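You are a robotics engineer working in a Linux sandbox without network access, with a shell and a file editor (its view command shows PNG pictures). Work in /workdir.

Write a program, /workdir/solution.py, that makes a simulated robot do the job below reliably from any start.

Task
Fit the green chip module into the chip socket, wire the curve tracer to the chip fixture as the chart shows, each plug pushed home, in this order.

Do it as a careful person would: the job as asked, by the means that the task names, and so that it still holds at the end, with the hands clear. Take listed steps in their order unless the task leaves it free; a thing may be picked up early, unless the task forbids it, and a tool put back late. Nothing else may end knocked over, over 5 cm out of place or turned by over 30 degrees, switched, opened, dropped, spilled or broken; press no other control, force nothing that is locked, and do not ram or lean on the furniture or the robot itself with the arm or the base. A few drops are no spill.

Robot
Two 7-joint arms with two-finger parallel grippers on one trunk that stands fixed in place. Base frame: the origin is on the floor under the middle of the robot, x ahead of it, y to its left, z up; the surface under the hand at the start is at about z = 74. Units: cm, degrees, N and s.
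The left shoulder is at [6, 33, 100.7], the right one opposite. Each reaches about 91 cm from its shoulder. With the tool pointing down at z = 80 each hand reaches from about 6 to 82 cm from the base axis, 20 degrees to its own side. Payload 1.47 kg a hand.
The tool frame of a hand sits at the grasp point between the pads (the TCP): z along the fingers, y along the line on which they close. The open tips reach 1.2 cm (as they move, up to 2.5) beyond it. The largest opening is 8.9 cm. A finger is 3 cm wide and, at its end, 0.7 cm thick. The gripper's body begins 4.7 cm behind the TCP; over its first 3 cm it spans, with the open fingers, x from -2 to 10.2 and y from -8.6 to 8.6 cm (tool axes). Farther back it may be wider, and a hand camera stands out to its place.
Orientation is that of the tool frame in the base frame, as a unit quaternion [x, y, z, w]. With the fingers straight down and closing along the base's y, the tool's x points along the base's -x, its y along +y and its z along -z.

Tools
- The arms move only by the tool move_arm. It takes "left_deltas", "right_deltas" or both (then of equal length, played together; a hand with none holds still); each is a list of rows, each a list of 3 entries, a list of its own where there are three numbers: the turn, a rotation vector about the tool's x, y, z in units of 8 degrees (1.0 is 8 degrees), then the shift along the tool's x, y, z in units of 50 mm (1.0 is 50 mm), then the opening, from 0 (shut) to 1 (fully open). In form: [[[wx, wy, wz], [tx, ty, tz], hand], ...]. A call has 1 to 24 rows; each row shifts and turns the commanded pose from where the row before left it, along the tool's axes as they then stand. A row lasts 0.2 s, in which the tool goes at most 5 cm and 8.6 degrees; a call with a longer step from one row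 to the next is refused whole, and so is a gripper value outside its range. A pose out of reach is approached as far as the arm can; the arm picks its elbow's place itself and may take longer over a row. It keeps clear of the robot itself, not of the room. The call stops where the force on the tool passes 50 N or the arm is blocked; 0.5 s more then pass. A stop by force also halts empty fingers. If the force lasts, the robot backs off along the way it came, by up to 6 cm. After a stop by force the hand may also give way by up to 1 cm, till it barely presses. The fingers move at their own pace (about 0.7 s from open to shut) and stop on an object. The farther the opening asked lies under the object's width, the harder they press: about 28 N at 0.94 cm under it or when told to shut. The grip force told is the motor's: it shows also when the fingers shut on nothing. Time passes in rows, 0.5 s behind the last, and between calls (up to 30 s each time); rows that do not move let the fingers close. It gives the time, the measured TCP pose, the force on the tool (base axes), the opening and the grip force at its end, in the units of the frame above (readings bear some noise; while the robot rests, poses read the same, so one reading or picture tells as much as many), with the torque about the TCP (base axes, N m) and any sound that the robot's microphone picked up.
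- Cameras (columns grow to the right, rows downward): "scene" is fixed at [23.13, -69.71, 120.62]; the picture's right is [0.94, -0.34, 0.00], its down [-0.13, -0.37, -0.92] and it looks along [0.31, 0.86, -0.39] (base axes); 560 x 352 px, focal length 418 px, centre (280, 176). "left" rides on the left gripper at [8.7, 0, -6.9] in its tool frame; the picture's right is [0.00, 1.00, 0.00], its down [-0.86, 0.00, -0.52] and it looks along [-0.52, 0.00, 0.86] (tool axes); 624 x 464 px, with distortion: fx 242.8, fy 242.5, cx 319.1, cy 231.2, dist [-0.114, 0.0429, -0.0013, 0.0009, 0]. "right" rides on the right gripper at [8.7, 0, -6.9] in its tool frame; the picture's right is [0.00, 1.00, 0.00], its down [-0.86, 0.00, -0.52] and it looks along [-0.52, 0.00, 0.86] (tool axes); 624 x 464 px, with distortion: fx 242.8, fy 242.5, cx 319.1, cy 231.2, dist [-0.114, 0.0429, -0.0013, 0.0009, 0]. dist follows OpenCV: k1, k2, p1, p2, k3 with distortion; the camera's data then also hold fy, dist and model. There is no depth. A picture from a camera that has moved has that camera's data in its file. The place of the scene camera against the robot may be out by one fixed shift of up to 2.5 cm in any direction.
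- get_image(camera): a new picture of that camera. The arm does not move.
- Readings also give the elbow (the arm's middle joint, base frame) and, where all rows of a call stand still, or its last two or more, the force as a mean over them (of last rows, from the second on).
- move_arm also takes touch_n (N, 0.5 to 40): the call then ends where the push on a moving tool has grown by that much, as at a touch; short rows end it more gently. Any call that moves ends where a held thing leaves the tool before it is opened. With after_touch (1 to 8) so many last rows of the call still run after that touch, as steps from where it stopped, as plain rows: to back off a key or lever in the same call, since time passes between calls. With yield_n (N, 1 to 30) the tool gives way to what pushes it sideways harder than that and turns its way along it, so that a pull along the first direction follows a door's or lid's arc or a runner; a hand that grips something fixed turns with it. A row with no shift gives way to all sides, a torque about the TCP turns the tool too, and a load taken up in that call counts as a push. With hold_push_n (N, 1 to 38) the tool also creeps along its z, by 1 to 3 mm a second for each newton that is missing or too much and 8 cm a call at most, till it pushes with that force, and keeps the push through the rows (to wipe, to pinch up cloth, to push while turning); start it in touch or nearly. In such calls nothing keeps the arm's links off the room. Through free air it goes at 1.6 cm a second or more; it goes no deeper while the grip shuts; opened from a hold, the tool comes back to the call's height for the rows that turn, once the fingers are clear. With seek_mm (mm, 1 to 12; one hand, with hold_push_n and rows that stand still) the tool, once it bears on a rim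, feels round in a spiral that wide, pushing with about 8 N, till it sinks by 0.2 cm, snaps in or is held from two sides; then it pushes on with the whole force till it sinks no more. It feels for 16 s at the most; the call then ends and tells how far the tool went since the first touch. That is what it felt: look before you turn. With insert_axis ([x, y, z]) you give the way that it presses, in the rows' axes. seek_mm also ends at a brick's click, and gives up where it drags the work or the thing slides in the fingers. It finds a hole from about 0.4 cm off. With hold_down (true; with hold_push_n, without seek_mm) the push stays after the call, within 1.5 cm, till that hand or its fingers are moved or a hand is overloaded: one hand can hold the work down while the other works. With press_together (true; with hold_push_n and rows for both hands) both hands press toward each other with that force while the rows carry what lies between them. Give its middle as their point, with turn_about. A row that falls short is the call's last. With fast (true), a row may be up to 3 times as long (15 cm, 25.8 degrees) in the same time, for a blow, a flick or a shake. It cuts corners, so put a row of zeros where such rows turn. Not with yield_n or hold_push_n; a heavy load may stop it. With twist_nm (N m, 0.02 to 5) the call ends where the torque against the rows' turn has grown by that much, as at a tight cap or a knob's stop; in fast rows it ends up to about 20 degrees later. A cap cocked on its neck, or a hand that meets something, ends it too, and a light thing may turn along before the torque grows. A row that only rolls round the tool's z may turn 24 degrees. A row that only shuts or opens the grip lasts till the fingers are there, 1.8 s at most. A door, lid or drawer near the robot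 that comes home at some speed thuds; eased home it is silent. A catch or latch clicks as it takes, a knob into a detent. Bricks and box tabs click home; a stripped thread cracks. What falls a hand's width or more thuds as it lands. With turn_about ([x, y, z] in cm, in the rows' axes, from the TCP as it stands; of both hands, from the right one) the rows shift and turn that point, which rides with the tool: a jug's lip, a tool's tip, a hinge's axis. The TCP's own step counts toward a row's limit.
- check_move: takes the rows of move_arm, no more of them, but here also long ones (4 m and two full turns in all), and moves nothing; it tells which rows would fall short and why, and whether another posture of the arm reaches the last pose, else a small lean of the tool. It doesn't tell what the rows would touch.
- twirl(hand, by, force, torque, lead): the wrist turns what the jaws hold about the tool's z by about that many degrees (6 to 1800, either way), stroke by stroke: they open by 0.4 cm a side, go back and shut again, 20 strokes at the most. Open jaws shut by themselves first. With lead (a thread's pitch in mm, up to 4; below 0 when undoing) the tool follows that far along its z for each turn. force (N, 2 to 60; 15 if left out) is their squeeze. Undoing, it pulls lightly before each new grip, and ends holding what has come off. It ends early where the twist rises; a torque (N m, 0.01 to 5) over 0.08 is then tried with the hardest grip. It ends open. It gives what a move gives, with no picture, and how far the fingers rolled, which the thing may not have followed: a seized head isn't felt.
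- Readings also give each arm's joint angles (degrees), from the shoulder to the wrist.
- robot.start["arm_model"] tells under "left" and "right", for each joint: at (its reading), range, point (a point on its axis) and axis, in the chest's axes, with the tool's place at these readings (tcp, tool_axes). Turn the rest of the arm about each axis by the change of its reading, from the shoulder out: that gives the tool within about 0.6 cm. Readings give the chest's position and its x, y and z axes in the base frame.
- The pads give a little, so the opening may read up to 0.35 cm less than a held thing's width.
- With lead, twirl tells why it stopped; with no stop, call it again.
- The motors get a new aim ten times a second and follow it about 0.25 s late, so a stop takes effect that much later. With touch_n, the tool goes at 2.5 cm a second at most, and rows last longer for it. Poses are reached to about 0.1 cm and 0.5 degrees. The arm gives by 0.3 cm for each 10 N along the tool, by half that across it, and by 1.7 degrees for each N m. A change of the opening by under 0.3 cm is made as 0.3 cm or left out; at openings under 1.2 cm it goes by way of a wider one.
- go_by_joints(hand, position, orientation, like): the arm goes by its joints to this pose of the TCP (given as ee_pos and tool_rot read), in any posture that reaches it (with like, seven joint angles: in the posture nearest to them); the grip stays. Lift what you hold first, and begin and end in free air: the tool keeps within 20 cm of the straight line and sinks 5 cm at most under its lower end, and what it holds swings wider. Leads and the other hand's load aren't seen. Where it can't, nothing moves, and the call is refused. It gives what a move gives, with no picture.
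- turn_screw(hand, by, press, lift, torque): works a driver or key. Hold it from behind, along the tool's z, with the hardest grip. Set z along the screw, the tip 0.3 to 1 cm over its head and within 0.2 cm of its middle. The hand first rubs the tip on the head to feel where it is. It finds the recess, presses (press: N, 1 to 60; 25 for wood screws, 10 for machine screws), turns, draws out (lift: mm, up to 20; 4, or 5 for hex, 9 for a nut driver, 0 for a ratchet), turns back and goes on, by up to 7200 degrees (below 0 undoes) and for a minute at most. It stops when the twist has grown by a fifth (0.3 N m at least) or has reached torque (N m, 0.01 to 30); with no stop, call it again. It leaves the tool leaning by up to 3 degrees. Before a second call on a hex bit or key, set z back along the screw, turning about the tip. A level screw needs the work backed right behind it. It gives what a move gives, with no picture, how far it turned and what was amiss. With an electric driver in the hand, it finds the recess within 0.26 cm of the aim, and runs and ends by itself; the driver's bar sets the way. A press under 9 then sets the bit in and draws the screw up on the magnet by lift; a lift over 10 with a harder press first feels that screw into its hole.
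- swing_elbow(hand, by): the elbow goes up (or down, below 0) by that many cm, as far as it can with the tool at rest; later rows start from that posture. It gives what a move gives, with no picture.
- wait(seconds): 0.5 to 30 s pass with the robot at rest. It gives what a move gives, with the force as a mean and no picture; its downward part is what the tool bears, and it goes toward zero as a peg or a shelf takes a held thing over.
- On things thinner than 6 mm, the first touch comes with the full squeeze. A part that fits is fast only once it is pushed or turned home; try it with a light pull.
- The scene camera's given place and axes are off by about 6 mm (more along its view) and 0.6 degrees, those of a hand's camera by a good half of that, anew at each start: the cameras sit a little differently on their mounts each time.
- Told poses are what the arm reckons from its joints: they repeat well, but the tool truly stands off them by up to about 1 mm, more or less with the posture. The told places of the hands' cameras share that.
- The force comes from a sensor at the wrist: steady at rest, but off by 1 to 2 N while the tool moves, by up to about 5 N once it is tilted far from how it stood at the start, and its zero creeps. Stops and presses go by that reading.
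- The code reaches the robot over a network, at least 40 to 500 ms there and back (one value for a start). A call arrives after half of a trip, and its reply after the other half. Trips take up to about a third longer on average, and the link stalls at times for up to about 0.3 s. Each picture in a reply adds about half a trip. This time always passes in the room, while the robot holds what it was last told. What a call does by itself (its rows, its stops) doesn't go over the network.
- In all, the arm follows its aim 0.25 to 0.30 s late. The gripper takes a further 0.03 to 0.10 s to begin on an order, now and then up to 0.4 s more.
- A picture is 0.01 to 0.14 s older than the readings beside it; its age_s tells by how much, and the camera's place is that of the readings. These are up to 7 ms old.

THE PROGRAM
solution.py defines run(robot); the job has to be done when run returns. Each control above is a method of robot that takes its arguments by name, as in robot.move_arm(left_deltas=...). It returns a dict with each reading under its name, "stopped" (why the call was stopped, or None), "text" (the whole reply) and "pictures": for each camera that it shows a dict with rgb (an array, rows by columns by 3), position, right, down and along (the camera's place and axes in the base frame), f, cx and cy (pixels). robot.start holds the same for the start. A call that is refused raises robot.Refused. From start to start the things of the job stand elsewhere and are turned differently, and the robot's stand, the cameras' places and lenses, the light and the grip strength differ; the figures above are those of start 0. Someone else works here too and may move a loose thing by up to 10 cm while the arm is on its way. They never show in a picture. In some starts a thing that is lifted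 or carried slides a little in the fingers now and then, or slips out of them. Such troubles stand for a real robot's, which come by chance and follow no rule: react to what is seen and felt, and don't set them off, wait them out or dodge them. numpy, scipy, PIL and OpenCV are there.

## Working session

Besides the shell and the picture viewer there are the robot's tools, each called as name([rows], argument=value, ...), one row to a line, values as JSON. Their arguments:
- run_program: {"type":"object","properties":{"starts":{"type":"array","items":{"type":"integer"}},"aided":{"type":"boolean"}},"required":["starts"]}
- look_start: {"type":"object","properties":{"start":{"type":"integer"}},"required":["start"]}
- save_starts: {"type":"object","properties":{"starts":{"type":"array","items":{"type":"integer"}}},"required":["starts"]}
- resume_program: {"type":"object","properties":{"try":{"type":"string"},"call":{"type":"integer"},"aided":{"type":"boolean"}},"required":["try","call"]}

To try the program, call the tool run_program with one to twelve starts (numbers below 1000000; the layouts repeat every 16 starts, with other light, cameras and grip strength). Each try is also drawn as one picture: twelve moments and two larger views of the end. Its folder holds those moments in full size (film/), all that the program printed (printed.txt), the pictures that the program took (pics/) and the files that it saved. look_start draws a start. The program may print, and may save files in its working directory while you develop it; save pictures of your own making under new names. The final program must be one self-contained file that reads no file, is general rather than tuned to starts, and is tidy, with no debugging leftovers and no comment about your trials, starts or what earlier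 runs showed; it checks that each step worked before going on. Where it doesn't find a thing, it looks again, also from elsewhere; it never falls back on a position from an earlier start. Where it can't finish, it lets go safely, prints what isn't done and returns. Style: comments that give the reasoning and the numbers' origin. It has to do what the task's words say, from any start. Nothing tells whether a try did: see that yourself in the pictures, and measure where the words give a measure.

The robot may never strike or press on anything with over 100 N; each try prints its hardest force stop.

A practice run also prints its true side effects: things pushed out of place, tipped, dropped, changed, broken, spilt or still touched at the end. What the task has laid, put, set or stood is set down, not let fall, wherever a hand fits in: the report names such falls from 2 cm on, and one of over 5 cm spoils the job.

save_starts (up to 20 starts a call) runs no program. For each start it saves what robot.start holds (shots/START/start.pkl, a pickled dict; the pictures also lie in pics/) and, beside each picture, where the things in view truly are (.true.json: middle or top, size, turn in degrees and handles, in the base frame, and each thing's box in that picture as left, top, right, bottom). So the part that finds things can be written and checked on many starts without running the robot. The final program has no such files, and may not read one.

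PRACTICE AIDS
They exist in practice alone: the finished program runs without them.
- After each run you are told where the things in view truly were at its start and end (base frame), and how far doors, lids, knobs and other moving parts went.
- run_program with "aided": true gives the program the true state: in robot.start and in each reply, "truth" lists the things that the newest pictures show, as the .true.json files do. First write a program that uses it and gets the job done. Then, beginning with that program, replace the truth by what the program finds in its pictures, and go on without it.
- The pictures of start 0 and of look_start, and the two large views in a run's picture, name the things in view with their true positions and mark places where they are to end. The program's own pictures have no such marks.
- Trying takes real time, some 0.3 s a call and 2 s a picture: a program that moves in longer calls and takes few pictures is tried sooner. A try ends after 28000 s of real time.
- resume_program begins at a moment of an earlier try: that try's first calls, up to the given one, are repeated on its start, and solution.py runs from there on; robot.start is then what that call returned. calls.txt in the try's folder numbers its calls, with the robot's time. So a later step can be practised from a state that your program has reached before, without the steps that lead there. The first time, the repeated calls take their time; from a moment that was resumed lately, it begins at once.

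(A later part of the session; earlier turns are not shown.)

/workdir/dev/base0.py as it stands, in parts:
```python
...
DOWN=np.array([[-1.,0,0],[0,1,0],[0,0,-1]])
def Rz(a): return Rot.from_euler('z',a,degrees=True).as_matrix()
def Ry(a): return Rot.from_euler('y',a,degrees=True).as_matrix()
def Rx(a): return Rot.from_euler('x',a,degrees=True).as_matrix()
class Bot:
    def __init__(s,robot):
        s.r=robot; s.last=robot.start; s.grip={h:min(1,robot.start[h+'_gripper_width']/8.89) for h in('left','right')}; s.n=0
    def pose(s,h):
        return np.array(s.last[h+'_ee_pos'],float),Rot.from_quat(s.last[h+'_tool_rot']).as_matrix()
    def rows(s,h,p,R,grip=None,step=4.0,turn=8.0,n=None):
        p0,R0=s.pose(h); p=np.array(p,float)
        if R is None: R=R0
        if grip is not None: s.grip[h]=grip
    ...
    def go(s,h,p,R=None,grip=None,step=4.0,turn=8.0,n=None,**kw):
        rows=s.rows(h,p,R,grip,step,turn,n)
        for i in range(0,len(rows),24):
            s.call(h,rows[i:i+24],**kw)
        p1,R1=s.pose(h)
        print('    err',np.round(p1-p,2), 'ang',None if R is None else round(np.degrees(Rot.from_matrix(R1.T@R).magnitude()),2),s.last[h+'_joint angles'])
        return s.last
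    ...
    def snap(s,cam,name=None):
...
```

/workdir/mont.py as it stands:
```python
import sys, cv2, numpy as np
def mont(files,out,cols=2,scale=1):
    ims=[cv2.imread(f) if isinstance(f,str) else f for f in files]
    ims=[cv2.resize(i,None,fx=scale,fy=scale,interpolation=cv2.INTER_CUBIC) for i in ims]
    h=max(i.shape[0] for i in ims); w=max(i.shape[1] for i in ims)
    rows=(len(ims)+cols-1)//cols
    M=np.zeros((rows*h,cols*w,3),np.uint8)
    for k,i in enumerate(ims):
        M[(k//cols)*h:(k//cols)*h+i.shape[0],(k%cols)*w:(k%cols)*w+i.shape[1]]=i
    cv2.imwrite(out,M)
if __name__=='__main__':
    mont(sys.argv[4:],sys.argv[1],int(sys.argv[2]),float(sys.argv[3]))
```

run_program(starts=[0,3,4,6,7,11], aided=true)

```text
start 0: the program ran to its end; ended at 75 s after 53 calls; force stops 0; side effects: w tracer is still touched; picture: runs/006_start0/film.png
truly, at the start (base frame, cm): green chip module middle [64.9, -23.2, 74.9], turned -63.0 degrees; chip socket top [62.2, -0.3, 82.2], turned -86.0 degrees; blue test lead middle [36.0, 7.6, 74.2]; blue test plug middle [36.1, 34.6, 74.6], turned 0.0 degrees; blue test plug middle [35.8, -19.5, 74.6], turned 179.0 degrees; red test lead middle [41.4, 22.1, 74.2]; red test plug middle [39.4, 49.1, 74.6], turned -176.0 degrees; red test plug middle [43.6, -4.8, 74.6], turned 5.0 degrees; green test lead middle [56.0, 22.0, 74.2]; green test plug middle [57.9, 48.4, 74.6], turned 178.0 degrees; green test plug middle [53.4, -4.0, 74.6], turned 14.0 degrees; black test lead middle [51.6, 10.0, 74.2]; black test plug middle [51.8, 37.0, 74.6], turned 168.0 degrees; black test plug middle [51.7, -17.1, 74.6], turned 19.0 degrees; yellow test lead middle [55.4, 15.0, 74.3]; yellow test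 plug middle [55.2, 42.1, 74.6], turned 177.0 degrees
truly, at the end (base frame, cm): green chip module middle [64.9, -23.2, 74.9], turned -63.0 degrees; chip socket top [62.5, -0.3, 82.2], turned -85.0 degrees; blue test lead middle [43.1, 5.7, 75.1]; blue test plug middle [36.1, 31.4, 74.6], turned 7.0 degrees; blue test plug middle [58.7, -12.2, 78.2], turned -91.0 degrees; red test lead middle [41.4, 22.1, 74.2]; red test plug middle [43.6, -4.8, 74.6], turned 5.0 degrees; green test lead middle [56.0, 22.0, 74.2]; green test plug middle [57.9, 48.4, 74.6], turned 178.0 degrees; green test plug middle [53.4, -4.0, 74.6], turned 14.0 degrees; black test lead middle [51.6, 10.0, 74.2]; black test plug middle [51.8, 37.0, 74.6], turned 168.0 degrees; black test plug middle [51.7, -17.1, 74.6], turned 19.0 degrees; yellow test lead middle [55.4, 15.0, 74.3]; yellow test plug middle [55.2, 42.1, 74.6], turned 177.0 degrees; yellow test plug middle [55.2, -12.0, 74.6], turned 173.0 degrees
12.0, 5.3, 155.9, 1.9, 36.0, -65.9]
[13.9] right n=12 {} pos [54.29, -12.21, 80.48] F [-0.2, -0.2, -0.3] w 1.19 28.1 stop None [] real 8.3
    err [0.07 0.08 0.15] ang 0.26 [14.8, 23.4, 9.0, 115.2, -5.6, 41.6, -156.8]
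[15.2] right n=1 {} pos [55.19, -12.28, 80.3] F [-0.3, -0.1, 0.1] w 1.19 27.9 stop None [] real 3.0
    err [-0.02 -0.06 -0.03] ang 0.38 [14.6, 24.9, 8.8, 113.2, -5.7, 42.1, -157.0]
[16.4] right n=1 {} pos [55.18, -12.18, 80.28] F [-0.2, 0.2, -0.3] w 1.19 27.8 stop None [] real 2.6
    err [-0.03  0.04 -0.05] ang 0.44 [14.3, 25.2, 9.1, 112.7, -5.4, 42.7, -157.8]
[18.4] right n=6 {'touch_n': 6} pos [55.69, -12.22, 80.31] F [-0.6, -0.6, -0.1] w 1.19 27.7 stop stopped in row 6 (right hand): the force on the tool changed by as much as was asked; the commanded pose now lies on the row's line, as far along as the tool got [] real 5.4
RES plug -3.53:3 -3.52:4 -3.13:2 -3.03:3 -2.86:3 -2.69:3 -2.59:5 -2.54:5 -2.46:7 -2.38:9 -2.17:9 -2.05:9SNAP -1.96:9 -1.96:14 -1.95:16 -1.93:20 -1.90:22 -1.89:24 -1.69:22 -1.48:23 -1.40:22 -1.26:22
[46.2] right n=1 {} pos [57.97, -12.29, 80.1] F [-0.2, 0.0, -0.1] w 2.2 0.0 stop None [] real 2.7
[47.7] right n=3 {} pos [55.66, -12.02, 90.04] F [0.2, -0.4, -1.0] w 2.2 0.1 stop None [] real 1.4
    err [ 0.69  0.27 -0.06] ang 1.76 [12.3, 17.3, 11.6, 106.4, -3.8, 57.0, -158.8]
snap 1 None real 1.4
RES [{'name': 'chip socket', 'top': [62.5, -0.3, 82.2], 'size': [2.7, 3.5], 'yaw': -85.0}] {'name': 'chip socket', 'top': [62.2, -0.3, 82.2], 'size': [2.7, 3.5], 'yaw': -86.0}
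[50.9] right n=7 {} pos [39.97, -30.02, 95.02] F [-0.2, 0.0, 0.1] w 2.2 0.1 stop None [] real 1.9
    err [-0.03 -0.02  0.02] ang 0.49 [2.8, -24.2, 1.9, 143.3, 1.2, 60.8, -175.8]
[52.9] left n=5 {} pos [52.13, 33.62, 85.6] F [0.3, -0.5, 0.7] w 0.0 22.3 stop None [] real 1.4
    err [-0.07 -0.08  0.1 ] ang 0.51 [108.1, -26.2, -105.0, 125.8, -32.7, 52.3, -157.1]
[54.3] left n=2 {} pos [52.28, 33.78, 80.4] F [0.3, 0.4, -0.1] w 0.0 22.8 stop None [] real 1.2
    err [ 0.08  0.08 -0.1 ] ang 0.28 [115.4, -31.6, -114.7, 127.4, -41.3, 46.0, -151.9]
[58.2] left n=24 {'touch_n': 5} pos [58.64, 33.79, 80.52] F [-0.2, 0.1, 0.7] w 0.0 22.3 stop stopped in row 15 (left hand): the force on the tool changed by as much as was asked; the commanded pose now lies on the row's line, as far along as the tool got [] real 2.8
RES tracer 58.63:6 58.63:12 58.63:18 58.77:19 58.87:22 59.10:20 59.24:27 59.51:21 59.71:20 59.88:23 60.10:23 60.29:21 60.49:22 60.75:18
snap 2 None real 1.1

start 3: the program ran to its end; ended at 71 s after 52 calls; force stops 0; side effects: w tracer is still touched; picture: runs/006_start3/film.png
truly, at the start (base frame, cm): green chip module middle [60.3, -32.2, 74.9], turned 6.0 degrees; chip socket top [62.0, -14.6, 82.3], turned -92.0 degrees; blue test lead middle [38.1, 6.7, 74.2]; blue test plug middle [37.0, 33.7, 74.6], turned 3.0 degrees; blue test plug middle [39.0, -20.3, 74.6], turned -178.0 degrees; red test lead middle [50.9, 7.2, 74.3]; red test plug middle [47.9, 33.5, 74.6], turned -5.0 degrees; red test plug middle [53.0, -19.2, 74.6], turned 179.0 degrees; green test lead middle [49.8, -10.1, 74.3]; green test plug middle [45.5, 15.8, 74.6], turned -7.0 degrees; green test plug middle [54.3, -36.5, 74.6], turned -170.0 degrees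; black test lead middle [50.3, -1.9, 74.2]; black test plug middle [51.7, 25.1, 74.6], turned -174.0 degrees; black test plug middle [48.5, -28.8, 74.6], turned 4.0 degrees; yellow test lead middle [60.0, -14.0, 74.2]; yellow test plug middle [56.5, 12.9, 74.6], turned 52.0 degrees
truly, at the end (base frame, cm): green chip module middle [60.3, -32.2, 74.9], turned 6.0 degrees; chip socket top [63.4, -15.2, 82.2], turned -85.0 degrees; blue test lead middle [43.8, -6.5, 74.3]; blue test plug middle [38.2, 19.6, 74.6], turned 20.0 degrees; blue test plug middle [57.5, -28.1, 74.7], turned -55.0 degrees; red test lead middle [50.9, 7.2, 74.3]; red test plug middle [47.9, 33.5, 74.6], turned -5.0 degrees; red test plug middle [53.1, -19.3, 74.6], turned 177.0 degrees; green test lead middle [49.9, -10.1, 74.3]; green test plug middle [45.4, 15.9, 74.6], turned -5.0 degrees; green test plug middle [54.3, -36.6, 74.6], turned -173.0 degrees; black test lead middle [50.3, -1.9, 74.2]; black test plug middle [51.6, 25.1, 74.6], turned -176.0 degrees; black test plug middle [48.5, -28.8, 74.6], turned 0.0 degrees; yellow test lead middle [61.0, -14.7, 74.2]; yellow test plug middle [56.6, 12.0, 74.6], turned 21.0 degrees
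 150.2, -22.6, 38.8, -51.2]
[13.9] right n=11 {} pos [52.8, -25.74, 80.26] F [-0.1, 0.3, -0.1] w 1.21 28.0 stop None [] real 8.1
    err [-0.01 -0.05 -0.07] ang 0.37 [126.6, -34.6, -115.1, 124.6, -43.4, 48.2, -138.5]
[15.0] right n=1 {} pos [53.81, -25.77, 80.35] F [-0.1, 0.2, 0.0] w 1.21 28.2 stop None [] real 2.3
    err [ 0.   -0.05  0.02] ang 0.42 [128.6, -36.0, -116.3, 121.9, -43.9, 49.9, -138.8]
[16.2] right n=1 {} pos [53.84, -25.63, 80.37] F [-0.1, 0.0, -0.2] w 1.21 27.7 stop None [] real 2.1
    err [0.03 0.09 0.04] ang 0.13 [128.3, -36.1, -116.1, 122.1, -43.9, 49.5, -138.9]
[18.0] right n=6 {'touch_n': 6} pos [54.12, -25.7, 80.3] F [-0.5, -0.4, -0.1] w 1.21 27.6 stop stopped in row 4 (right hand): the force on the tool changed by as much as was asked; the commanded pose now lies on the row's line, as far along as the tool got [] real 4.8
RES plug -3.71:4 -3.66:7 -3.60:8 -3.58:12 -3.57:13 -3.54:16 -3.06:7 -3.03:11 -3.00:14 -2.99:16 -2.48:10 -2.45:12 -2.41:15 -2.39:17 -1.85:9 -1.84:10 -1.80:14 -1.36:8 -1.35:10 -1.32:13 -0.92:8
[43.2] right n=1 {} pos [56.85, -25.93, 80.21] F [-0.2, 0.0, -0.1] w 2.18 0.0 stop None [] real 4.1
[44.7] right n=3 {} pos [54.11, -25.85, 90.34] F [0.1, -0.1, -0.1] w 2.18 0.0 stop None [] real 1.2
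    err [0.26 0.08 0.13] ang 0.99 [116.7, -28.7, -100.4, 117.8, -32.9, 60.7, -145.9]
snap 1 None real 1.2
RES [{'name': 'chip socket', 'top': [63.4, -15.2, 82.2], 'size': [2.7, 3.5], 'yaw': -85.0}] {'name': 'chip socket', 'top': [62.0, -14.6, 82.3], 'size': [2.7, 3.5], 'yaw': -92.0}
[47.0] right n=4 {} pos [39.98, -30.06, 94.99] F [0.1, 0.1, -0.1] w 2.18 0.1 stop None [] real 1.5
    err [-0.02 -0.06 -0.01] ang 0.11 [68.1, -43.5, -53.4, 140.9, -35.5, 72.2, -144.0]
[49.4] left n=7 {} pos [52.01, 19.41, 85.53] F [0.0, 0.3, 0.1] w 0.0 22.3 stop None [] real 1.7
    err [0.01 0.01 0.03] ang 0.26 [48.0, 12.3, -32.4, 123.7, 9.0, 46.3, -170.2]
[50.6] left n=2 {} pos [52.03, 19.4, 80.46] F [0.2, 0.2, -0.2] w 0.0 22.4 stop None [] real 1.1
    err [ 0.03  0.   -0.04] ang 0.36 [45.3, 18.5, -29.2, 125.6, 14.3, 38.8, -173.5]
[54.6] left n=24 {'touch_n': 5} pos [58.65, 19.29, 80.56] F [-0.3, 0.4, 0.1] w 0.0 22.6 stop stopped in row 15 (left hand): the force on the tool changed by as much as was asked; the commanded pose now lies on the row's line, as far along as the tool got [] real 3.1
RES tracer 58.64:6 58.64:10 58.64:15 58.64:20 58.90:20 59.16:22 59.18:26 59.45:21 59.59:25 59.92:22 60.09:24 60.25:24 60.53:21 60.68:23
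snap 2 None real 1.0

start 4: the program ran to its end; ended at 59 s after 49 calls; force stops 0; side effects: w tracer is still touched; picture: runs/006_start4/film.png
truly, at the start (base frame, cm): green chip module middle [72.5, -33.8, 74.9], turned 0.0 degrees; chip socket top [68.9, -11.5, 82.2], turned -90.0 degrees; blue test lead middle [42.8, 10.6, 74.2]; blue test plug middle [42.9, 37.7, 74.6], turned 0.0 degrees; blue test plug middle [42.5, -16.4, 74.6], turned 179.0 degrees; red test lead middle [49.3, -9.1, 74.3]; red test plug middle [49.1, 17.8, 74.6], turned 178.0 degrees; red test plug middle [49.0, -36.0, 74.6], turned 1.0 degrees; green test lead middle [51.2, 3.2, 74.3]; green test plug middle [50.8, 29.9, 74.6], turned 179.0 degrees; green test plug middle [49.8, -23.6, 74.6], turned -4.0 degrees; black test lead middle [55.3, -2.1, 74.2]; black test plug middle [57.2, 24.9, 74.6], turned 169.0 degrees; black test plug middle [53.4, -29.1, 74.6], turned 38.0 degrees; yellow test lead middle [59.8, 5.9, 74.2]; yellow test plug middle [58.8, 32.9, 74.6], turned 6.0 degrees
truly, at the end (base frame, cm): green chip module middle [72.5, -33.8, 74.9], turned 0.0 degrees; chip socket top [69.3, -11.6, 82.2], turned -89.0 degrees; blue test lead middle [50.1, -4.3, 75.2]; blue test plug middle [44.0, 21.7, 74.6], turned 7.0 degrees; blue test plug middle [64.6, -23.2, 78.2], turned -92.0 degrees; red test lead middle [49.3, -9.1, 74.3]; red test plug middle [49.1, 17.8, 74.6], turned 178.0 degrees; red test plug middle [49.0, -36.0, 74.6], turned 1.0 degrees; green test lead middle [51.2, 3.2, 74.3]; green test plug middle [50.8, 30.0, 74.6], turned 179.0 degrees; green test plug middle [49.8, -23.6, 74.6], turned -4.0 degrees; black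 test lead middle [55.3, -2.1, 74.2]; black test plug middle [57.2, 24.9, 74.6], turned 169.0 degrees; black test plug middle [53.4, -29.1, 74.6], turned 38.0 degrees; yellow test lead middle [59.8, 5.9, 74.2]; yellow test plug middle [58.8, 32.9, 74.6], turned 6.0 degrees
02 -0.    0.01] ang 0.18 [42.8, 1.4, -17.2, 141.3, 0.6, 37.3, -64.9]
[12.5] right n=12 {} pos [60.07, -22.85, 80.19] F [-0.1, 0.2, -0.1] w 1.21 27.9 stop None [] real 8.8
    err [-0.03  0.05 -0.14] ang 0.36 [19.6, 28.0, -9.9, 108.5, 6.8, 44.4, -173.9]
[13.4] right n=1 {} pos [61.11, -22.94, 80.27] F [-0.2, -0.2, -0.2] w 1.21 27.9 stop None [] real 3.4
    err [ 0.01 -0.04 -0.06] ang 0.41 [19.2, 29.3, -9.8, 106.3, 6.7, 44.8, -173.8]
[14.3] right n=1 {} pos [61.04, -22.9, 80.41] F [0.1, 0.0, -0.2] w 1.21 28.0 stop None [] real 2.5
    err [-0.06  0.    0.08] ang 0.43 [18.8, 29.1, -9.5, 106.2, 7.0, 45.2, -174.6]
[16.5] right n=6 {'touch_n': 6} pos [62.03, -23.05, 80.25] F [0.9, -0.3, -2.9] w 1.21 27.6 stop stopped in row 6 (right hand): the force on the tool changed by as much as was asked; the commanded pose now lies on the row's line, as far along as the tool got [] real 6.5
RES plug -3.08:4 -3.05:6 -2.85:5 -2.74:5 -2.64:6 -2.57:9 -2.53:12 -2.48:14 -2.42:17 -2.37:19 -2.11:16 -1.97:17SNAP -1.97:21 -1.86:21 -1.74:22 -1.56:20 -1.39:20 -1.28:20
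[34.2] right n=1 {} pos [63.87, -23.14, 80.12] F [0.0, 0.2, 0.0] w 2.2 0.1 stop None [] real 1.9
[35.7] right n=3 {} pos [61.41, -22.98, 90.26] F [0.1, 0.1, 0.1] w 2.2 0.1 stop None [] real 1.3
    err [0.54 0.16 0.14] ang 1.7 [15.0, 21.2, -5.5, 100.1, 2.6, 58.8, -171.7]
snap 1 None real 1.1
RES [{'name': 'chip socket', 'top': [69.3, -11.6, 82.2], 'size': [2.7, 3.5], 'yaw': -89.0}] {'name': 'chip socket', 'top': [68.9, -11.5, 82.2], 'size': [2.7, 3.5], 'yaw': -90.0}
[38.6] right n=6 {} pos [40.12, -29.93, 95.06] F [0.0, -0.1, -0.1] w 2.2 0.1 stop None [] real 1.9
    err [0.12 0.07 0.06] ang 0.34 [12.5, -23.8, -6.6, 142.8, -3.2, 61.2, -172.2]
[41.8] left n=7 {} pos [58.92, 22.5, 85.57] F [-0.1, 0.1, 0.1] w 0.0 19.0 stop None [] real 2.3
    err [0.02 0.   0.07] ang 0.16 [141.6, -34.1, -122.6, 107.8, -34.0, 57.3, -146.1]
[42.9] left n=2 {} pos [58.92, 22.47, 80.51] F [-0.1, -0.1, 0.0] w 0.0 18.8 stop None [] real 1.0
    err [ 0.02 -0.03  0.01] ang 0.36 [145.4, -38.3, -128.1, 109.3, -38.7, 51.9, -143.1]
[45.9] left n=24 {'touch_n': 5} pos [63.67, 22.59, 80.54] F [-0.2, -0.1, 0.2] w 0.0 19.2 stop stopped in row 12 (left hand): the force on the tool changed by as much as was asked; the commanded pose now lies on the row's line, as far along as the tool got [] real 2.3
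RES tracer 63.67:7 63.67:12 63.67:16 63.67:23 63.98:21 64.16:20 64.35:22 64.47:25 64.72:22 64.93:20 65.14:20 65.24:25 65.59:23 65.73:20
snap 2 None real 1.1

start 6: the program ran to its end; ended at 60 s after 50 calls; force stops 0; side effects: w tracer is still touched; picture: runs/006_start6/film.png
truly, at the start (base frame, cm): green chip module middle [59.2, -18.3, 74.9], turned 72.0 degrees; chip socket top [62.3, -0.6, 82.2], turned -94.0 degrees; blue test lead middle [36.4, 2.2, 74.2]; blue test plug middle [36.5, 29.2, 74.6], turned 0.0 degrees; blue test plug middle [36.2, -24.9, 74.6], turned 179.0 degrees; red test lead middle [39.9, 10.2, 74.3]; red test plug middle [42.9, 37.0, 74.6], turned -25.0 degrees; red test plug middle [38.4, -16.8, 74.6], turned 177.0 degrees; green test lead middle [43.0, 20.3, 74.2]; green test plug middle [39.9, 47.2, 74.6], turned -177.0 degrees; green test plug middle [46.2, -6.5, 74.6], turned 12.0 degrees; black test lead middle [51.9, 4.9, 74.2]; black test plug middle [52.6, 31.8, 74.6], turned 129.0 degrees; black test plug middle [51.4, -22.1, 74.6], turned 177.0 degrees; yellow test lead middle [49.2, 11.7, 74.3]; yellow test plug middle [49.2, 38.3, 74.6], turned 4.0 degrees
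truly, at the end (base frame, cm): green chip module middle [59.2, -18.3, 74.9], turned 72.0 degrees; chip socket top [63.5, -0.8, 82.2], turned -88.0 degrees; blue test lead middle [40.8, 5.3, 74.6]; blue test plug middle [36.7, 30.9, 74.6], turned 24.0 degrees; blue test plug middle [57.1, -13.6, 74.8], turned 13.0 degrees; red test lead middle [39.9, 10.2, 74.3]; red test plug middle [38.5, -16.8, 74.6], turned 175.0 degrees; green test lead middle [43.0, 20.3, 74.2]; green test plug middle [40.0, 47.2, 74.6], turned -174.0 degrees; green test plug middle [46.3, -6.5, 74.6], turned 7.0 degrees; black test lead middle [51.9, 4.9, 74.2]; black test plug middle [52.6, 31.8, 74.6], turned 25.0 degrees; black test plug middle [51.4, -22.1, 74.6], turned 177.0 degrees; yellow test lead middle [49.2, 11.6, 74.3]; yellow test plug middle [49.2, 38.3, 74.6], turned 4.0 degrees; yellow test plug middle [54.8, -14.1, 74.6], turned -157.0 degrees
0.] ang 0.33 [19.2, -15.4, -2.8, 159.2, -1.4, 36.0, -72.6]
[12.5] right n=11 {} pos [52.78, -11.41, 80.24] F [0.1, 0.2, -0.1] w 1.19 27.7 stop None [] real 7.7
    err [ 0.05 -0.05 -0.09] ang 0.29 [20.9, 22.0, 4.0, 117.6, -2.0, 40.6, -149.8]
[13.4] right n=1 {} pos [53.68, -11.42, 80.36] F [-0.1, 0.2, -0.2] w 1.19 28.7 stop None [] real 3.2
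    err [-0.04  0.01  0.03] ang 0.35 [20.5, 23.1, 3.9, 115.5, -2.0, 41.5, -150.1]
[14.3] right n=1 {} pos [53.66, -11.42, 80.37] F [0.0, 0.2, 0.0] w 1.19 28.3 stop None [] real 2.2
    err [-0.06  0.01  0.04] ang 0.49 [20.8, 22.9, 3.8, 116.0, -2.6, 40.9, -150.0]
[16.2] right n=6 {'touch_n': 6} pos [54.29, -11.43, 80.28] F [-0.3, 0.3, -0.2] w 1.19 27.9 stop stopped in row 6 (right hand): the force on the tool changed by as much as was asked; the commanded pose now lies on the row's line, as far along as the tool got [] real 5.4
RES plug -3.44:3 -3.43:7 -3.42:10 -3.42:12 -3.40:14 -3.40:16 -3.29:17 -3.29:20 -2.98:17 -2.96:19 -2.81:19 -2.65:20 -2.53:21 -1.92:10 -1.88:13 -1.66:11 -1.41:11 -1.39:13 -1.14:12
[35.8] right n=1 {} pos [56.61, -11.5, 80.14] F [-0.2, 0.2, 0.2] w 2.2 0.1 stop None [] real 4.9
[37.1] right n=3 {} pos [53.95, -11.67, 90.29] F [0.1, 0.1, 0.1] w 2.2 0.0 stop None [] real 1.5
    err [ 0.34 -0.17  0.15] ang 0.72 [18.5, 14.1, 5.9, 110.3, -1.8, 55.7, -151.3]
snap 1 None real 1.2
RES [{'name': 'chip socket', 'top': [63.5, -0.8, 82.2], 'size': [2.7, 3.5], 'yaw': -88.0}] {'name': 'chip socket', 'top': [62.3, -0.6, 82.2], 'size': [2.7, 3.5], 'yaw': -94.0}
[40.0] right n=6 {} pos [39.96, -29.9, 94.98] F [0.1, 0.3, 0.0] w 2.2 0.1 stop None [] real 2.1
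    err [-0.04  0.1  -0.02] ang 0.28 [9.5, -24.3, -4.0, 143.4, -1.8, 60.7, -173.1]
[41.8] left n=5 {} pos [52.29, 33.51, 85.48] F [0.4, 0.1, -0.1] w 0.0 23.2 stop None [] real 1.4
    err [-0.01  0.11 -0.02] ang 0.36 [103.5, -46.6, -94.4, 123.4, -53.0, 65.1, -143.3]
[42.9] left n=2 {} pos [52.29, 33.28, 80.51] F [0.0, 0.0, 0.1] w 0.0 22.5 stop None [] real 1.0
    err [-0.01 -0.12  0.01] ang 0.36 [107.7, -49.0, -102.1, 125.3, -59.3, 59.3, -140.0]
[46.5] left n=24 {'touch_n': 5} pos [58.68, 33.28, 80.63] F [-0.1, -0.1, -0.1] w 0.0 22.3 stop stopped in row 15 (left hand): the force on the tool changed by as much as was asked; the commanded pose now lies on the row's line, as far along as the tool got [] real 2.9
RES tracer 58.68:4 58.68:10 58.68:17 58.87:19 58.94:22 59.19:18 59.39:19 59.55:23 59.74:21 59.96:22 60.23:21 60.33:22 60.59:22 60.76:21
snap 2 None real 1.3

start 7: the program ran to its end; ended at 65 s after 50 calls; force stops 0; side effects: w tracer is still touched; picture: runs/006_start7/film.png
truly, at the start (base frame, cm): green chip module middle [63.1, -33.6, 74.9], turned -43.0 degrees; chip socket top [63.1, -7.1, 82.2], turned -91.0 degrees; blue test lead middle [38.0, 4.9, 74.2]; blue test plug middle [37.7, 32.0, 74.6], turned 0.0 degrees; blue test plug middle [38.2, -22.1, 74.6], turned 180.0 degrees; red test lead middle [39.6, 13.5, 74.2]; red test plug middle [38.2, 40.5, 74.6], turned -177.0 degrees; red test plug middle [41.1, -13.5, 74.6], turned 4.0 degrees; green test lead middle [45.1, 4.0, 74.2]; green test plug middle [45.3, 31.0, 74.6], turned 179.0 degrees; green test plug middle [45.0, -23.0, 74.6], turned 2.0 degrees; black test lead middle [51.2, 12.3, 74.2]; black test plug middle [51.6, 39.4, 74.6], turned 172.0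 degrees; black test plug middle [50.8, -14.7, 74.6], turned 41.0 degrees; yellow test lead middle [54.2, 4.9, 74.2]; yellow test plug middle [56.9, 31.8, 74.6], turned -2.0 degrees
truly, at the end (base frame, cm): green chip module middle [63.1, -33.6, 74.9], turned -43.0 degrees; chip socket top [63.5, -7.1, 82.2], turned -89.0 degrees; blue test lead middle [43.8, 0.1, 75.1]; blue test plug middle [37.9, 26.0, 74.6], turned 4.0 degrees; blue test plug middle [58.7, -18.7, 78.2], turned -94.0 degrees; red test lead middle [39.6, 13.5, 74.2]; red test plug middle [38.2, 40.5, 74.6], turned -177.0 degrees; red test plug middle [41.1, -13.5, 74.6], turned 4.0 degrees; green test lead middle [45.1, 4.0, 74.2]; green test plug middle [45.3, 31.0, 74.6], turned 179.0 degrees; green test plug middle [45.0, -23.0, 74.6], turned 2.0 degrees; black test lead middle [51.2, 12.3, 74.2]; black test plug middle [51.6, 39.4, 74.6], turned 172.0 degrees; black test plug middle [50.8, -14.7, 74.6], turned 41.0 degrees; yellow test lead middle [54.2, 4.9, 74.2]; yellow test plug middle [56.9, 31.8, 74.6], turned -2.0 degrees
[42.5, -10.2, -23.1, 153.3, -7.0, 36.4, -64.7]
[13.5] right n=12 {} pos [54.14, -18.36, 80.39] F [-0.1, -0.1, -0.3] w 1.2 28.1 stop None [] real 9.6
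    err [ 0.04 -0.02  0.06] ang 0.19 [35.4, 21.0, -19.1, 120.3, 10.6, 40.3, -169.5]
[14.6] right n=1 {} pos [55.08, -18.29, 80.36] F [-0.2, 0.0, -0.1] w 1.2 28.0 stop None [] real 3.5
    err [-0.02  0.07  0.03] ang 0.28 [34.7, 22.4, -18.7, 118.2, 10.9, 40.9, -169.8]
[15.6] right n=1 {} pos [55.11, -18.43, 80.34] F [-0.5, 0.1, -0.1] w 1.2 27.3 stop None [] real 2.3
    err [ 0.01 -0.07  0.01] ang 0.33 [34.5, 22.4, -18.7, 118.3, 10.9, 40.9, -170.4]
[18.1] right n=6 {'touch_n': 6} pos [56.05, -18.53, 80.18] F [-0.9, -1.4, -1.5] w 1.2 27.5 stop stopped in row 6 (right hand): the force on the tool changed by as much as was asked; the commanded pose now lies on the row's line, as far along as the tool got [] real 6.1
RES plug -3.04:4 -3.02:7 -2.98:8 -2.72:6 -2.62:8 -2.54:11 -2.50:13 -2.48:15 -2.43:18 -2.37:20 -2.14:18 -1.95:16SNAP -1.94:19 -1.82:21 -1.77:23 -1.59:20 -1.44:22 -1.33:21 -1.08:19
[39.4] right n=1 {} pos [58.03, -18.69, 80.17] F [0.2, -0.2, -0.2] w 2.2 0.1 stop None [] real 2.6
[41.0] right n=3 {} pos [55.64, -18.47, 90.23] F [-0.1, -0.1, 0.1] w 2.2 0.1 stop None [] real 1.2
    err [0.61 0.22 0.06] ang 1.5 [33.5, 13.3, -18.3, 112.2, 4.8, 55.2, -166.3]
snap 1 None real 1.4
RES [{'name': 'chip socket', 'top': [63.5, -7.1, 82.2], 'size': [2.7, 3.5], 'yaw': -89.0}] {'name': 'chip socket', 'top': [63.1, -7.1, 82.2], 'size': [2.7, 3.5], 'yaw': -91.0}
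[43.6] right n=6 {} pos [39.88, -29.99, 94.96] F [-0.3, -0.5, 0.2] w 2.2 0.1 stop None [] real 1.6
    err [-0.12  0.01 -0.04] ang 0.28 [29.7, -26.3, -22.5, 143.2, -11.0, 61.9, -165.2]
[45.7] left n=6 {} pos [53.16, 26.91, 85.51] F [0.5, -0.1, 0.0] w 0.0 22.6 stop None [] real 1.5
    err [0.06 0.01 0.01] ang 0.36 [125.5, -22.4, -115.0, 123.4, -26.7, 50.4, -153.5]
[47.0] left n=2 {} pos [53.12, 26.88, 80.48] F [0.8, -0.1, 0.0] w 0.0 23.0 stop None [] real 0.9
    err [ 0.02 -0.02 -0.02] ang 0.34 [131.8, -27.8, -123.0, 125.4, -34.2, 43.7, -148.5]
[50.4] left n=24 {'touch_n': 5} pos [58.64, 26.88, 80.5] F [-0.3, -0.1, 0.2] w 0.0 22.8 stop stopped in row 13 (left hand): the force on the tool changed by as much as was asked; the commanded pose now lies on the row's line, as far along as the tool got [] real 2.6
RES tracer 58.63:6 58.63:12 58.63:15 58.63:21 58.88:21 59.07:22 59.25:24 59.41:21 59.55:25 59.72:21 59.96:24 60.12:21 60.42:23 60.59:22
snap 2 None real 1.0

start 11: the program ran to its end; ended at 64 s after 48 calls; force stops 0; side effects: w tracer is still touched; picture: runs/006_start11/film.png
truly, at the start (base frame, cm): green chip module middle [55.9, -37.5, 74.9], turned -163.0 degrees; chip socket top [67.7, -11.0, 82.2], turned -87.0 degrees; blue test lead middle [43.5, -1.1, 74.2]; blue test plug middle [43.8, 25.9, 74.6], turned 0.0 degrees; blue test plug middle [43.1, -28.2, 74.6], turned 179.0 degrees; red test lead middle [48.0, 7.7, 74.2]; red test plug middle [47.6, 34.7, 74.6], turned -180.0 degrees; red test plug middle [48.5, -19.4, 74.6], turned 2.0 degrees; green test lead middle [51.3, 14.4, 74.2]; green test plug middle [50.6, 41.4, 74.6], turned -180.0 degrees; green test plug middle [52.1, -12.7, 74.6], turned 4.0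 degrees; black test lead middle [55.1, -1.7, 74.2]; black test plug middle [54.6, 25.3, 74.6], turned 175.0 degrees; black test plug middle [55.7, -28.7, 74.6], turned 41.0 degrees; yellow test lead middle [62.6, 14.8, 74.2]; yellow test plug middle [65.2, 41.7, 74.6], turned -1.0 degrees
truly, at the end (base frame, cm): green chip module middle [55.9, -37.5, 74.9], turned -163.0 degrees; chip socket top [68.0, -11.0, 82.2], turned -86.0 degrees; blue test lead middle [49.3, -4.3, 75.1]; blue test plug middle [64.0, -22.8, 78.2], turned -91.0 degrees; red test lead middle [48.0, 7.7, 74.2]; red test plug middle [48.5, -19.4, 74.6], turned 1.0 degrees; green test lead middle [51.3, 14.4, 74.2]; green test plug middle [52.1, -12.7, 74.6], turned 4.0 degrees; black test lead middle [55.1, -1.7, 74.2]; black test plug middle [54.6, 25.3, 74.6], turned 175.0 degrees; black test plug middle [55.7, -28.7, 74.6], turned 41.0 degrees; yellow test lead middle [62.6, 14.8, 74.2]; yellow test plug middle [65.2, 41.7, 74.6], turned -1.0 degrees; yellow test plug middle [59.9, -12.1, 74.6], turned 172.0 degrees; curve tracer middle [72.2, 18.5, 78.0], turned -95.0 degrees; chip fixture middle [69.5, -10.9, 78.4], turned -86.0 degrees
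.0, 0.2] w 1.19 28.0 stop None [] real 1.3
[10.2] right n=2 {} pos [43.07, -27.36, 82.64] F [0.2, -0.2, -0.4] w 1.19 27.6 stop None [] real 2.3
    err [-0.03 -0.01 -0.01] ang 0.23 [39.7, -4.3, -31.2, 147.1, -4.0, 36.8, -78.3]
[13.4] right n=12 {} pos [59.63, -22.75, 80.31] F [0.2, 0.3, -0.1] w 1.19 28.0 stop None [] real 9.0
    err [ 0.12  0.09 -0.02] ang 0.39 [17.0, 26.9, -6.8, 109.7, 4.6, 43.9, -175.2]
[14.4] right n=1 {} pos [60.48, -22.85, 80.34] F [0.1, -0.4, -0.1] w 1.19 27.8 stop None [] real 3.6
    err [-0.03 -0.06  0.01] ang 0.27 [16.8, 28.0, -6.8, 108.0, 4.5, 44.0, -175.5]
[15.4] right n=1 {} pos [60.48, -22.72, 80.35] F [0.1, -0.3, -0.5] w 1.19 27.9 stop None [] real 2.4
    err [-0.03  0.07  0.02] ang 0.27 [16.9, 28.0, -6.8, 108.0, 4.4, 44.1, -175.4]
[17.4] right n=6 {'touch_n': 6} pos [61.57, -22.85, 80.27] F [-3.6, -2.4, 0.0] w 1.19 27.8 stop None [] real 5.7
RES plug -2.79:4 -2.62:4 -2.50:5 -2.45:7 -2.42:8 -2.38:10 -2.27:12 -2.07:10 -1.88:11SNAP -1.88:13 -1.87:18 -1.86:21 -1.84:23 -1.61:22 -1.53:23 -1.45:23 -1.21:24
[36.1] right n=1 {} pos [63.31, -22.86, 80.13] F [0.1, 0.3, -0.2] w 2.21 0.0 stop None [] real 2.1
[38.2] right n=3 {} pos [61.02, -22.7, 90.18] F [0.0, 0.0, -0.2] w 2.21 0.2 stop None [] real 1.8
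    err [0.71 0.16 0.05] ang 1.64 [12.4, 20.6, -2.1, 101.2, 1.2, 58.3, -173.3]
snap 1 None real 1.3
RES [{'name': 'chip socket', 'top': [68.0, -11.0, 82.2], 'size': [2.7, 3.5], 'yaw': -86.0}] {'name': 'chip socket', 'top': [67.7, -11.0, 82.2], 'size': [2.7, 3.5], 'yaw': -87.0}
[41.4] right n=6 {} pos [39.89, -29.88, 95.06] F [0.2, -0.2, -0.3] w 2.21 0.1 stop None [] real 1.9
    err [-0.11  0.12  0.06] ang 0.32 [9.6, -24.6, -3.9, 143.5, -1.9, 60.8, -173.2]
[44.3] left n=7 {} pos [57.73, 22.93, 85.55] F [-0.3, -0.1, 0.1] w 0.0 22.7 stop None [] real 2.6
    err [ 0.03 -0.07  0.05] ang 0.28 [129.4, -47.9, -104.7, 108.9, -51.3, 66.9, -135.8]
[45.7] left n=2 {} pos [57.69, 23.0, 80.55] F [0.2, 0.0, -0.1] w 0.0 22.3 stop None [] real 1.1
    err [-0.01  0.    0.05] ang 0.5 [131.6, -51.5, -109.9, 110.9, -56.7, 61.6, -132.8]
[49.2] left n=24 {'touch_n': 5} pos [63.67, 23.05, 80.6] F [-0.7, 0.3, 0.4] w 0.0 22.4 stop stopped in row 14 (left hand): the force on the tool changed by as much as was asked; the commanded pose now lies on the row's line, as far along as the tool got [] real 2.8
RES tracer 63.66:7 63.66:13 63.66:16 63.80:18 63.93:21 64.19:20 64.32:23 64.53:20 64.74:20 64.89:20 65.16:19 65.27:22 65.52:21 65.69:21
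snap 2 None real 1.0
```

```bash
cd /workdir; grep RES runs/00[6-9]*/printed.txt runs/01*/printed.txt | cut -c1-420
```

```text
runs/006_start0/printed.txt:RES plug -3.53:3 -3.52:4 -3.13:2 -3.03:3 -2.86:3 -2.69:3 -2.59:5 -2.54:5 -2.46:7 -2.38:9 -2.17:9 -2.05:9SNAP -1.96:9 -1.96:14 -1.95:16 -1.93:20 -1.90:22 -1.89:24 -1.69:22 -1.48:23 -1.40:22 -1.26:22
runs/006_start0/printed.txt:RES [{'name': 'chip socket', 'top': [62.5, -0.3, 82.2], 'size': [2.7, 3.5], 'yaw': -85.0}] {'name': 'chip socket', 'top': [62.2, -0.3, 82.2], 'size': [2.7, 3.5], 'yaw': -86.0}
runs/006_start0/printed.txt:RES tracer 58.63:6 58.63:12 58.63:18 58.77:19 58.87:22 59.10:20 59.24:27 59.51:21 59.71:20 59.88:23 60.10:23 60.29:21 60.49:22 60.75:18
runs/006_start11/printed.txt:RES plug -2.79:4 -2.62:4 -2.50:5 -2.45:7 -2.42:8 -2.38:10 -2.27:12 -2.07:10 -1.88:11SNAP -1.88:13 -1.87:18 -1.86:21 -1.84:23 -1.61:22 -1.53:23 -1.45:23 -1.21:24
runs/006_start11/printed.txt:RES [{'name': 'chip socket', 'top': [68.0, -11.0, 82.2], 'size': [2.7, 3.5], 'yaw': -86.0}] {'name': 'chip socket', 'top': [67.7, -11.0, 82.2], 'size': [2.7, 3.5], 'yaw': -87.0}
runs/006_start11/printed.txt:RES tracer 63.66:7 63.66:13 63.66:16 63.80:18 63.93:21 64.19:20 64.32:23 64.53:20 64.74:20 64.89:20 65.16:19 65.27:22 65.52:21 65.69:21
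runs/006_start3/printed.txt:RES plug -3.71:4 -3.66:7 -3.60:8 -3.58:12 -3.57:13 -3.54:16 -3.06:7 -3.03:11 -3.00:14 -2.99:16 -2.48:10 -2.45:12 -2.41:15 -2.39:17 -1.85:9 -1.84:10 -1.80:14 -1.36:8 -1.35:10 -1.32:13 -0.92:8
runs/006_start3/printed.txt:RES [{'name': 'chip socket', 'top': [63.4, -15.2, 82.2], 'size': [2.7, 3.5], 'yaw': -85.0}] {'name': 'chip socket', 'top': [62.0, -14.6, 82.3], 'size': [2.7, 3.5], 'yaw': -92.0}
runs/006_start3/printed.txt:RES tracer 58.64:6 58.64:10 58.64:15 58.64:20 58.90:20 59.16:22 59.18:26 59.45:21 59.59:25 59.92:22 60.09:24 60.25:24 60.53:21 60.68:23
runs/006_start4/printed.txt:RES plug -3.08:4 -3.05:6 -2.85:5 -2.74:5 -2.64:6 -2.57:9 -2.53:12 -2.48:14 -2.42:17 -2.37:19 -2.11:16 -1.97:17SNAP -1.97:21 -1.86:21 -1.74:22 -1.56:20 -1.39:20 -1.28:20
runs/006_start4/printed.txt:RES [{'name': 'chip socket', 'top': [69.3, -11.6, 82.2], 'size': [2.7, 3.5], 'yaw': -89.0}] {'name': 'chip socket', 'top': [68.9, -11.5, 82.2], 'size': [2.7, 3.5], 'yaw': -90.0}
runs/006_start4/printed.txt:RES tracer 63.67:7 63.67:12 63.67:16 63.67:23 63.98:21 64.16:20 64.35:22 64.47:25 64.72:22 64.93:20 65.14:20 65.24:25 65.59:23 65.73:20
runs/006_start6/printed.txt:RES plug -3.44:3 -3.43:7 -3.42:10 -3.42:12 -3.40:14 -3.40:16 -3.29:17 -3.29:20 -2.98:17 -2.96:19 -2.81:19 -2.65:20 -2.53:21 -1.92:10 -1.88:13 -1.66:11 -1.41:11 -1.39:13 -1.14:12
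runs/006_start6/printed.txt:RES [{'name': 'chip socket', 'top': [63.5, -0.8, 82.2], 'size': [2.7, 3.5], 'yaw': -88.0}] {'name': 'chip socket', 'top': [62.3, -0.6, 82.2], 'size': [2.7, 3.5], 'yaw': -94.0}
runs/006_start6/printed.txt:RES tracer 58.68:4 58.68:10 58.68:17 58.87:19 58.94:22 59.19:18 59.39:19 59.55:23 59.74:21 59.96:22 60.23:21 60.33:22 60.59:22 60.76:21
runs/006_start7/printed.txt:RES plug -3.04:4 -3.02:7 -2.98:8 -2.72:6 -2.62:8 -2.54:11 -2.50:13 -2.48:15 -2.43:18 -2.37:20 -2.14:18 -1.95:16SNAP -1.94:19 -1.82:21 -1.77:23 -1.59:20 -1.44:22 -1.33:21 -1.08:19
runs/006_start7/printed.txt:RES [{'name': 'chip socket', 'top': [63.5, -7.1, 82.2], 'size': [2.7, 3.5], 'yaw': -89.0}] {'name': 'chip socket', 'top': [63.1, -7.1, 82.2], 'size': [2.7, 3.5], 'yaw': -91.0}
runs/006_start7/printed.txt:RES tracer 58.63:6 58.63:12 58.63:15 58.63:21 58.88:21 59.07:22 59.25:24 59.41:21 59.55:25 59.72:21 59.96:24 60.12:21 60.42:23 60.59:22grep: runs/01*/printed.txt: No such file or directory
```

```bash
cd /workdir && sed -i 's/^class Bot:/import builtins\n_log=open("log.txt","w")\ndef print(*a): builtins.print(*a,file=_log,flush=True)\nclass Bot:/' dev/base0.py && cat dev/base0.py > solution.py; cat >> solution.py <<'E'
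def run(robot):
    b=Bot(robot)
    T=robot.start['truth']
    s=[t for t in T if t['name']=='chip socket'][0]; yaw=s['yaw']+90; S=np.array(s['top'])
    b.go('left',[42,38,100],DOWN)
    b.go('right',[S[0]-12,S[1]-12,90],DOWN); b.snap('right')
    b.go('right',[S[0]-9,S[1]-12,79],Ry(-35)@DOWN); b.snap('right')
    b.go('right',[S[0]-9,S[1]+12,79],Ry(-35)@DOWN); b.snap('right')
    b.go('right',[S[0]-9,S[1]-12,92],DOWN)
    b.go('right',[S[0]-6,S[1]-24,88],Rz(50)@DOWN); b.snap('right')
    # gripper profile
    b.go('right',[45,-10,95],Rz(-90)@DOWN,grip=1.2/8.89)
    b.go('left',[45,18,97],Rz(-90)@Ry(-50)@DOWN); b.snap('left')
    b.go('right',[45,-10,95],DOWN); b.snap('left')
E
```

```text
(no output)
```

run_program(starts=[3,14,10], aided=true)

```text
start 3: the program ran to its end; ended at 27 s after 15 calls; force stops 0; side effects: none; picture: runs/007_start3/film.png
truly, at the start (base frame, cm): green chip module middle [60.3, -32.2, 74.9], turned 6.0 degrees; chip socket top [62.0, -14.6, 82.3], turned -92.0 degrees; blue test lead middle [38.1, 6.7, 74.2]; blue test plug middle [37.0, 33.7, 74.6], turned 3.0 degrees; blue test plug middle [39.0, -20.3, 74.6], turned -178.0 degrees; red test lead middle [50.9, 7.2, 74.3]; red test plug middle [47.9, 33.5, 74.6], turned -5.0 degrees; red test plug middle [53.0, -19.2, 74.6], turned 179.0 degrees; green test lead middle [49.8, -10.1, 74.3]; green test plug middle [45.5, 15.8, 74.6], turned -7.0 degrees; green test plug middle [54.3, -36.5, 74.6], turned -170.0 degrees; black test lead middle [50.3, -1.9, 74.2]; black test plug middle [51.7, 25.1, 74.6], turned -174.0 degrees; black test plug middle [48.5, -28.8, 74.6], turned 4.0 degrees; yellow test lead middle [60.0, -14.0, 74.2]; yellow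 test plug middle [56.5, 12.9, 74.6], turned 52.0 degrees
truly, at the end (base frame, cm): green chip module middle [60.3, -32.2, 74.9], turned 6.0 degrees; chip socket top [62.0, -14.6, 82.3], turned -92.0 degrees; blue test lead middle [38.1, 6.7, 74.2]; blue test plug middle [39.0, -20.3, 74.6], turned -178.0 degrees; red test lead middle [50.9, 7.2, 74.3]; red test plug middle [47.9, 33.5, 74.6], turned -5.0 degrees; red test plug middle [53.0, -19.2, 74.6], turned 179.0 degrees; green test lead middle [49.8, -10.1, 74.3]; green test plug middle [45.5, 15.8, 74.6], turned -7.0 degrees; green test plug middle [54.3, -36.5, 74.6], turned -170.0 degrees; black test lead middle [50.3, -1.9, 74.2]; black test plug middle [51.7, 25.1, 74.6], turned -174.0 degrees; black test plug middle [48.5, -28.8, 74.6], turned 4.0 degrees; yellow test lead middle [60.0, -14.0, 74.2]; yellow test plug middle [56.5, 12.9, 74.6], turned 52.0 degrees; yellow test plug middle [63.4, -40.8, 74.6], turned 12.0 degrees

start 14: the program ran to its end; ended at 25 s after 15 calls; force stops 0; side effects: none; picture: runs/007_start14/film.png
truly, at the start (base frame, cm): green chip module middle [36.3, -11.9, 74.9], turned -76.0 degrees; chip socket top [61.9, 4.3, 82.3], turned -89.0 degrees; blue test lead middle [42.0, 31.1, 74.3]; blue test plug middle [46.8, 57.6, 74.6], turned -9.0 degrees; blue test plug middle [37.4, 4.5, 74.6], turned 169.0 degrees; red test lead middle [42.0, 11.1, 74.2]; red test plug middle [40.6, 38.0, 74.6], turned 12.0 degrees; red test plug middle [41.1, -15.9, 74.6], turned 178.0 degrees; green test lead middle [51.5, 8.1, 74.2]; green test plug middle [47.9, 34.9, 74.6], turned -174.0 degrees; green test plug middle [55.1, -18.7, 74.6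], turned 10.0 degrees; black test lead middle [47.4, 21.3, 74.2]; black test plug middle [46.8, 48.4, 74.6], turned 171.0 degrees; black test plug middle [47.9, -5.7, 74.6], turned 55.0 degrees; yellow test lead middle [61.6, 11.2, 74.2]; yellow test plug middle [57.1, 37.9, 74.6], turned 10.0 degrees
truly, at the end (base frame, cm): green chip module middle [36.3, -11.9, 74.9], turned -76.0 degrees; chip socket top [61.9, 4.3, 82.3], turned -89.0 degrees; blue test lead middle [42.0, 31.1, 74.3]; blue test plug middle [37.4, 4.5, 74.6], turned 169.0 degrees; red test lead middle [42.0, 11.1, 74.2]; red test plug middle [40.6, 38.0, 74.6], turned 12.0 degrees; red test plug middle [41.1, -15.9, 74.6], turned 178.0 degrees; green test lead middle [51.5, 8.1, 74.2]; green test plug middle [47.9, 34.9, 74.6], turned -174.0 degrees; green test plug middle [55.1, -18.7, 74.6], turned 10.0 degrees; black test lead middle [47.4, 21.3, 74.2]; black test plug middle [47.9, -5.7, 74.6], turned 55.0 degrees; yellow test lead middle [61.6, 11.2, 74.2]; yellow test plug middle [57.1, 37.9, 74.6], turned 10.0 degrees; yellow test plug middle [65.9, -15.5, 74.7], turned 169.0 degrees; chip fixture middle [63.4, 4.3, 78.5], turned -89.0 degrees

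start 10: the program ran to its end; ended at 25 s after 15 calls; force stops 0; side effects: none; picture: runs/007_start10/film.png
truly, at the start (base frame, cm): green chip module middle [58.7, -25.3, 74.9], turned -64.0 degrees; chip socket top [68.0, -2.0, 82.2], turned -87.0 degrees; blue test lead middle [43.0, 11.8, 74.2]; blue test plug middle [43.7, 38.8, 74.6], turned -1.0 degrees; blue test plug middle [42.1, -15.3, 74.6], turned 178.0 degrees; red test lead middle [46.5, 22.5, 74.2]; red test plug middle [47.4, 49.6, 74.6], turned 178.0 degrees; red test plug middle [45.9, -4.5, 74.6], turned -1.0 degrees; green test lead middle [48.4, 10.2, 74.2]; green test plug middle [50.6, 37.1, 74.6], turned 175.0 degrees; green test plug middle [46.4, -16.8, 74.6], turned -2.0 degrees; black test lead middle [61.1, 2.2, 74.2]; black test plug middle [55.2, 27.8, 74.6], turned 2.0 degrees; black test plug middle [65.9, -24.1, 74.6], turned -169.0 degrees; yellow test lead middle [57.3, 18.9, 74.3]; yellow test plug middle [56.9, 45.7, 74.6], turned -178.0 degrees
truly, at the end (base frame, cm): green chip module middle [58.7, -25.3, 74.9], turned -64.0 degrees; chip socket top [68.0, -2.0, 82.2], turned -87.0 degrees; blue test lead middle [43.0, 11.8, 74.2]; blue test plug middle [42.1, -15.3, 74.6], turned 178.0 degrees; red test lead middle [46.5, 22.5, 74.2]; red test plug middle [45.9, -4.5, 74.6], turned -1.0 degrees; green test lead middle [48.4, 10.2, 74.2]; green test plug middle [46.4, -16.8, 74.6], turned -2.0 degrees; black test lead middle [61.1, 2.2, 74.2]; black test plug middle [55.2, 27.8, 74.6], turned 2.0 degrees; black test plug middle [65.9, -24.1, 74.6], turned -169.0 degrees; yellow test lead middle [57.3, 18.9, 74.3]; yellow test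 plug middle [58.7, -8.0, 74.6], turned 8.0 degrees; chip fixture middle [69.5, -2.0, 78.4], turned -87.0 degrees; curve tracer middle [70.5, 28.5, 78.0], turned -90.0 degrees; hook-up chart middle [87.3, -12.6, 87.3], turned -90.0 degrees
```

```bash
cd /workdir && python3 - <<'E'
import cv2,glob
from mont import mont
ims=[cv2.imread(f)[130:420] for s in (3,14,10) for f in sorted(glob.glob(f'runs/007_start{s}/snap_0[234]*.png'))]
mont(ims,'v/a.png',3,1)
mont(sorted(glob.glob('runs/007_start3/snap_0[56]*.png')),'v/b.png',2,1)
E
```

```text
(no output)
```

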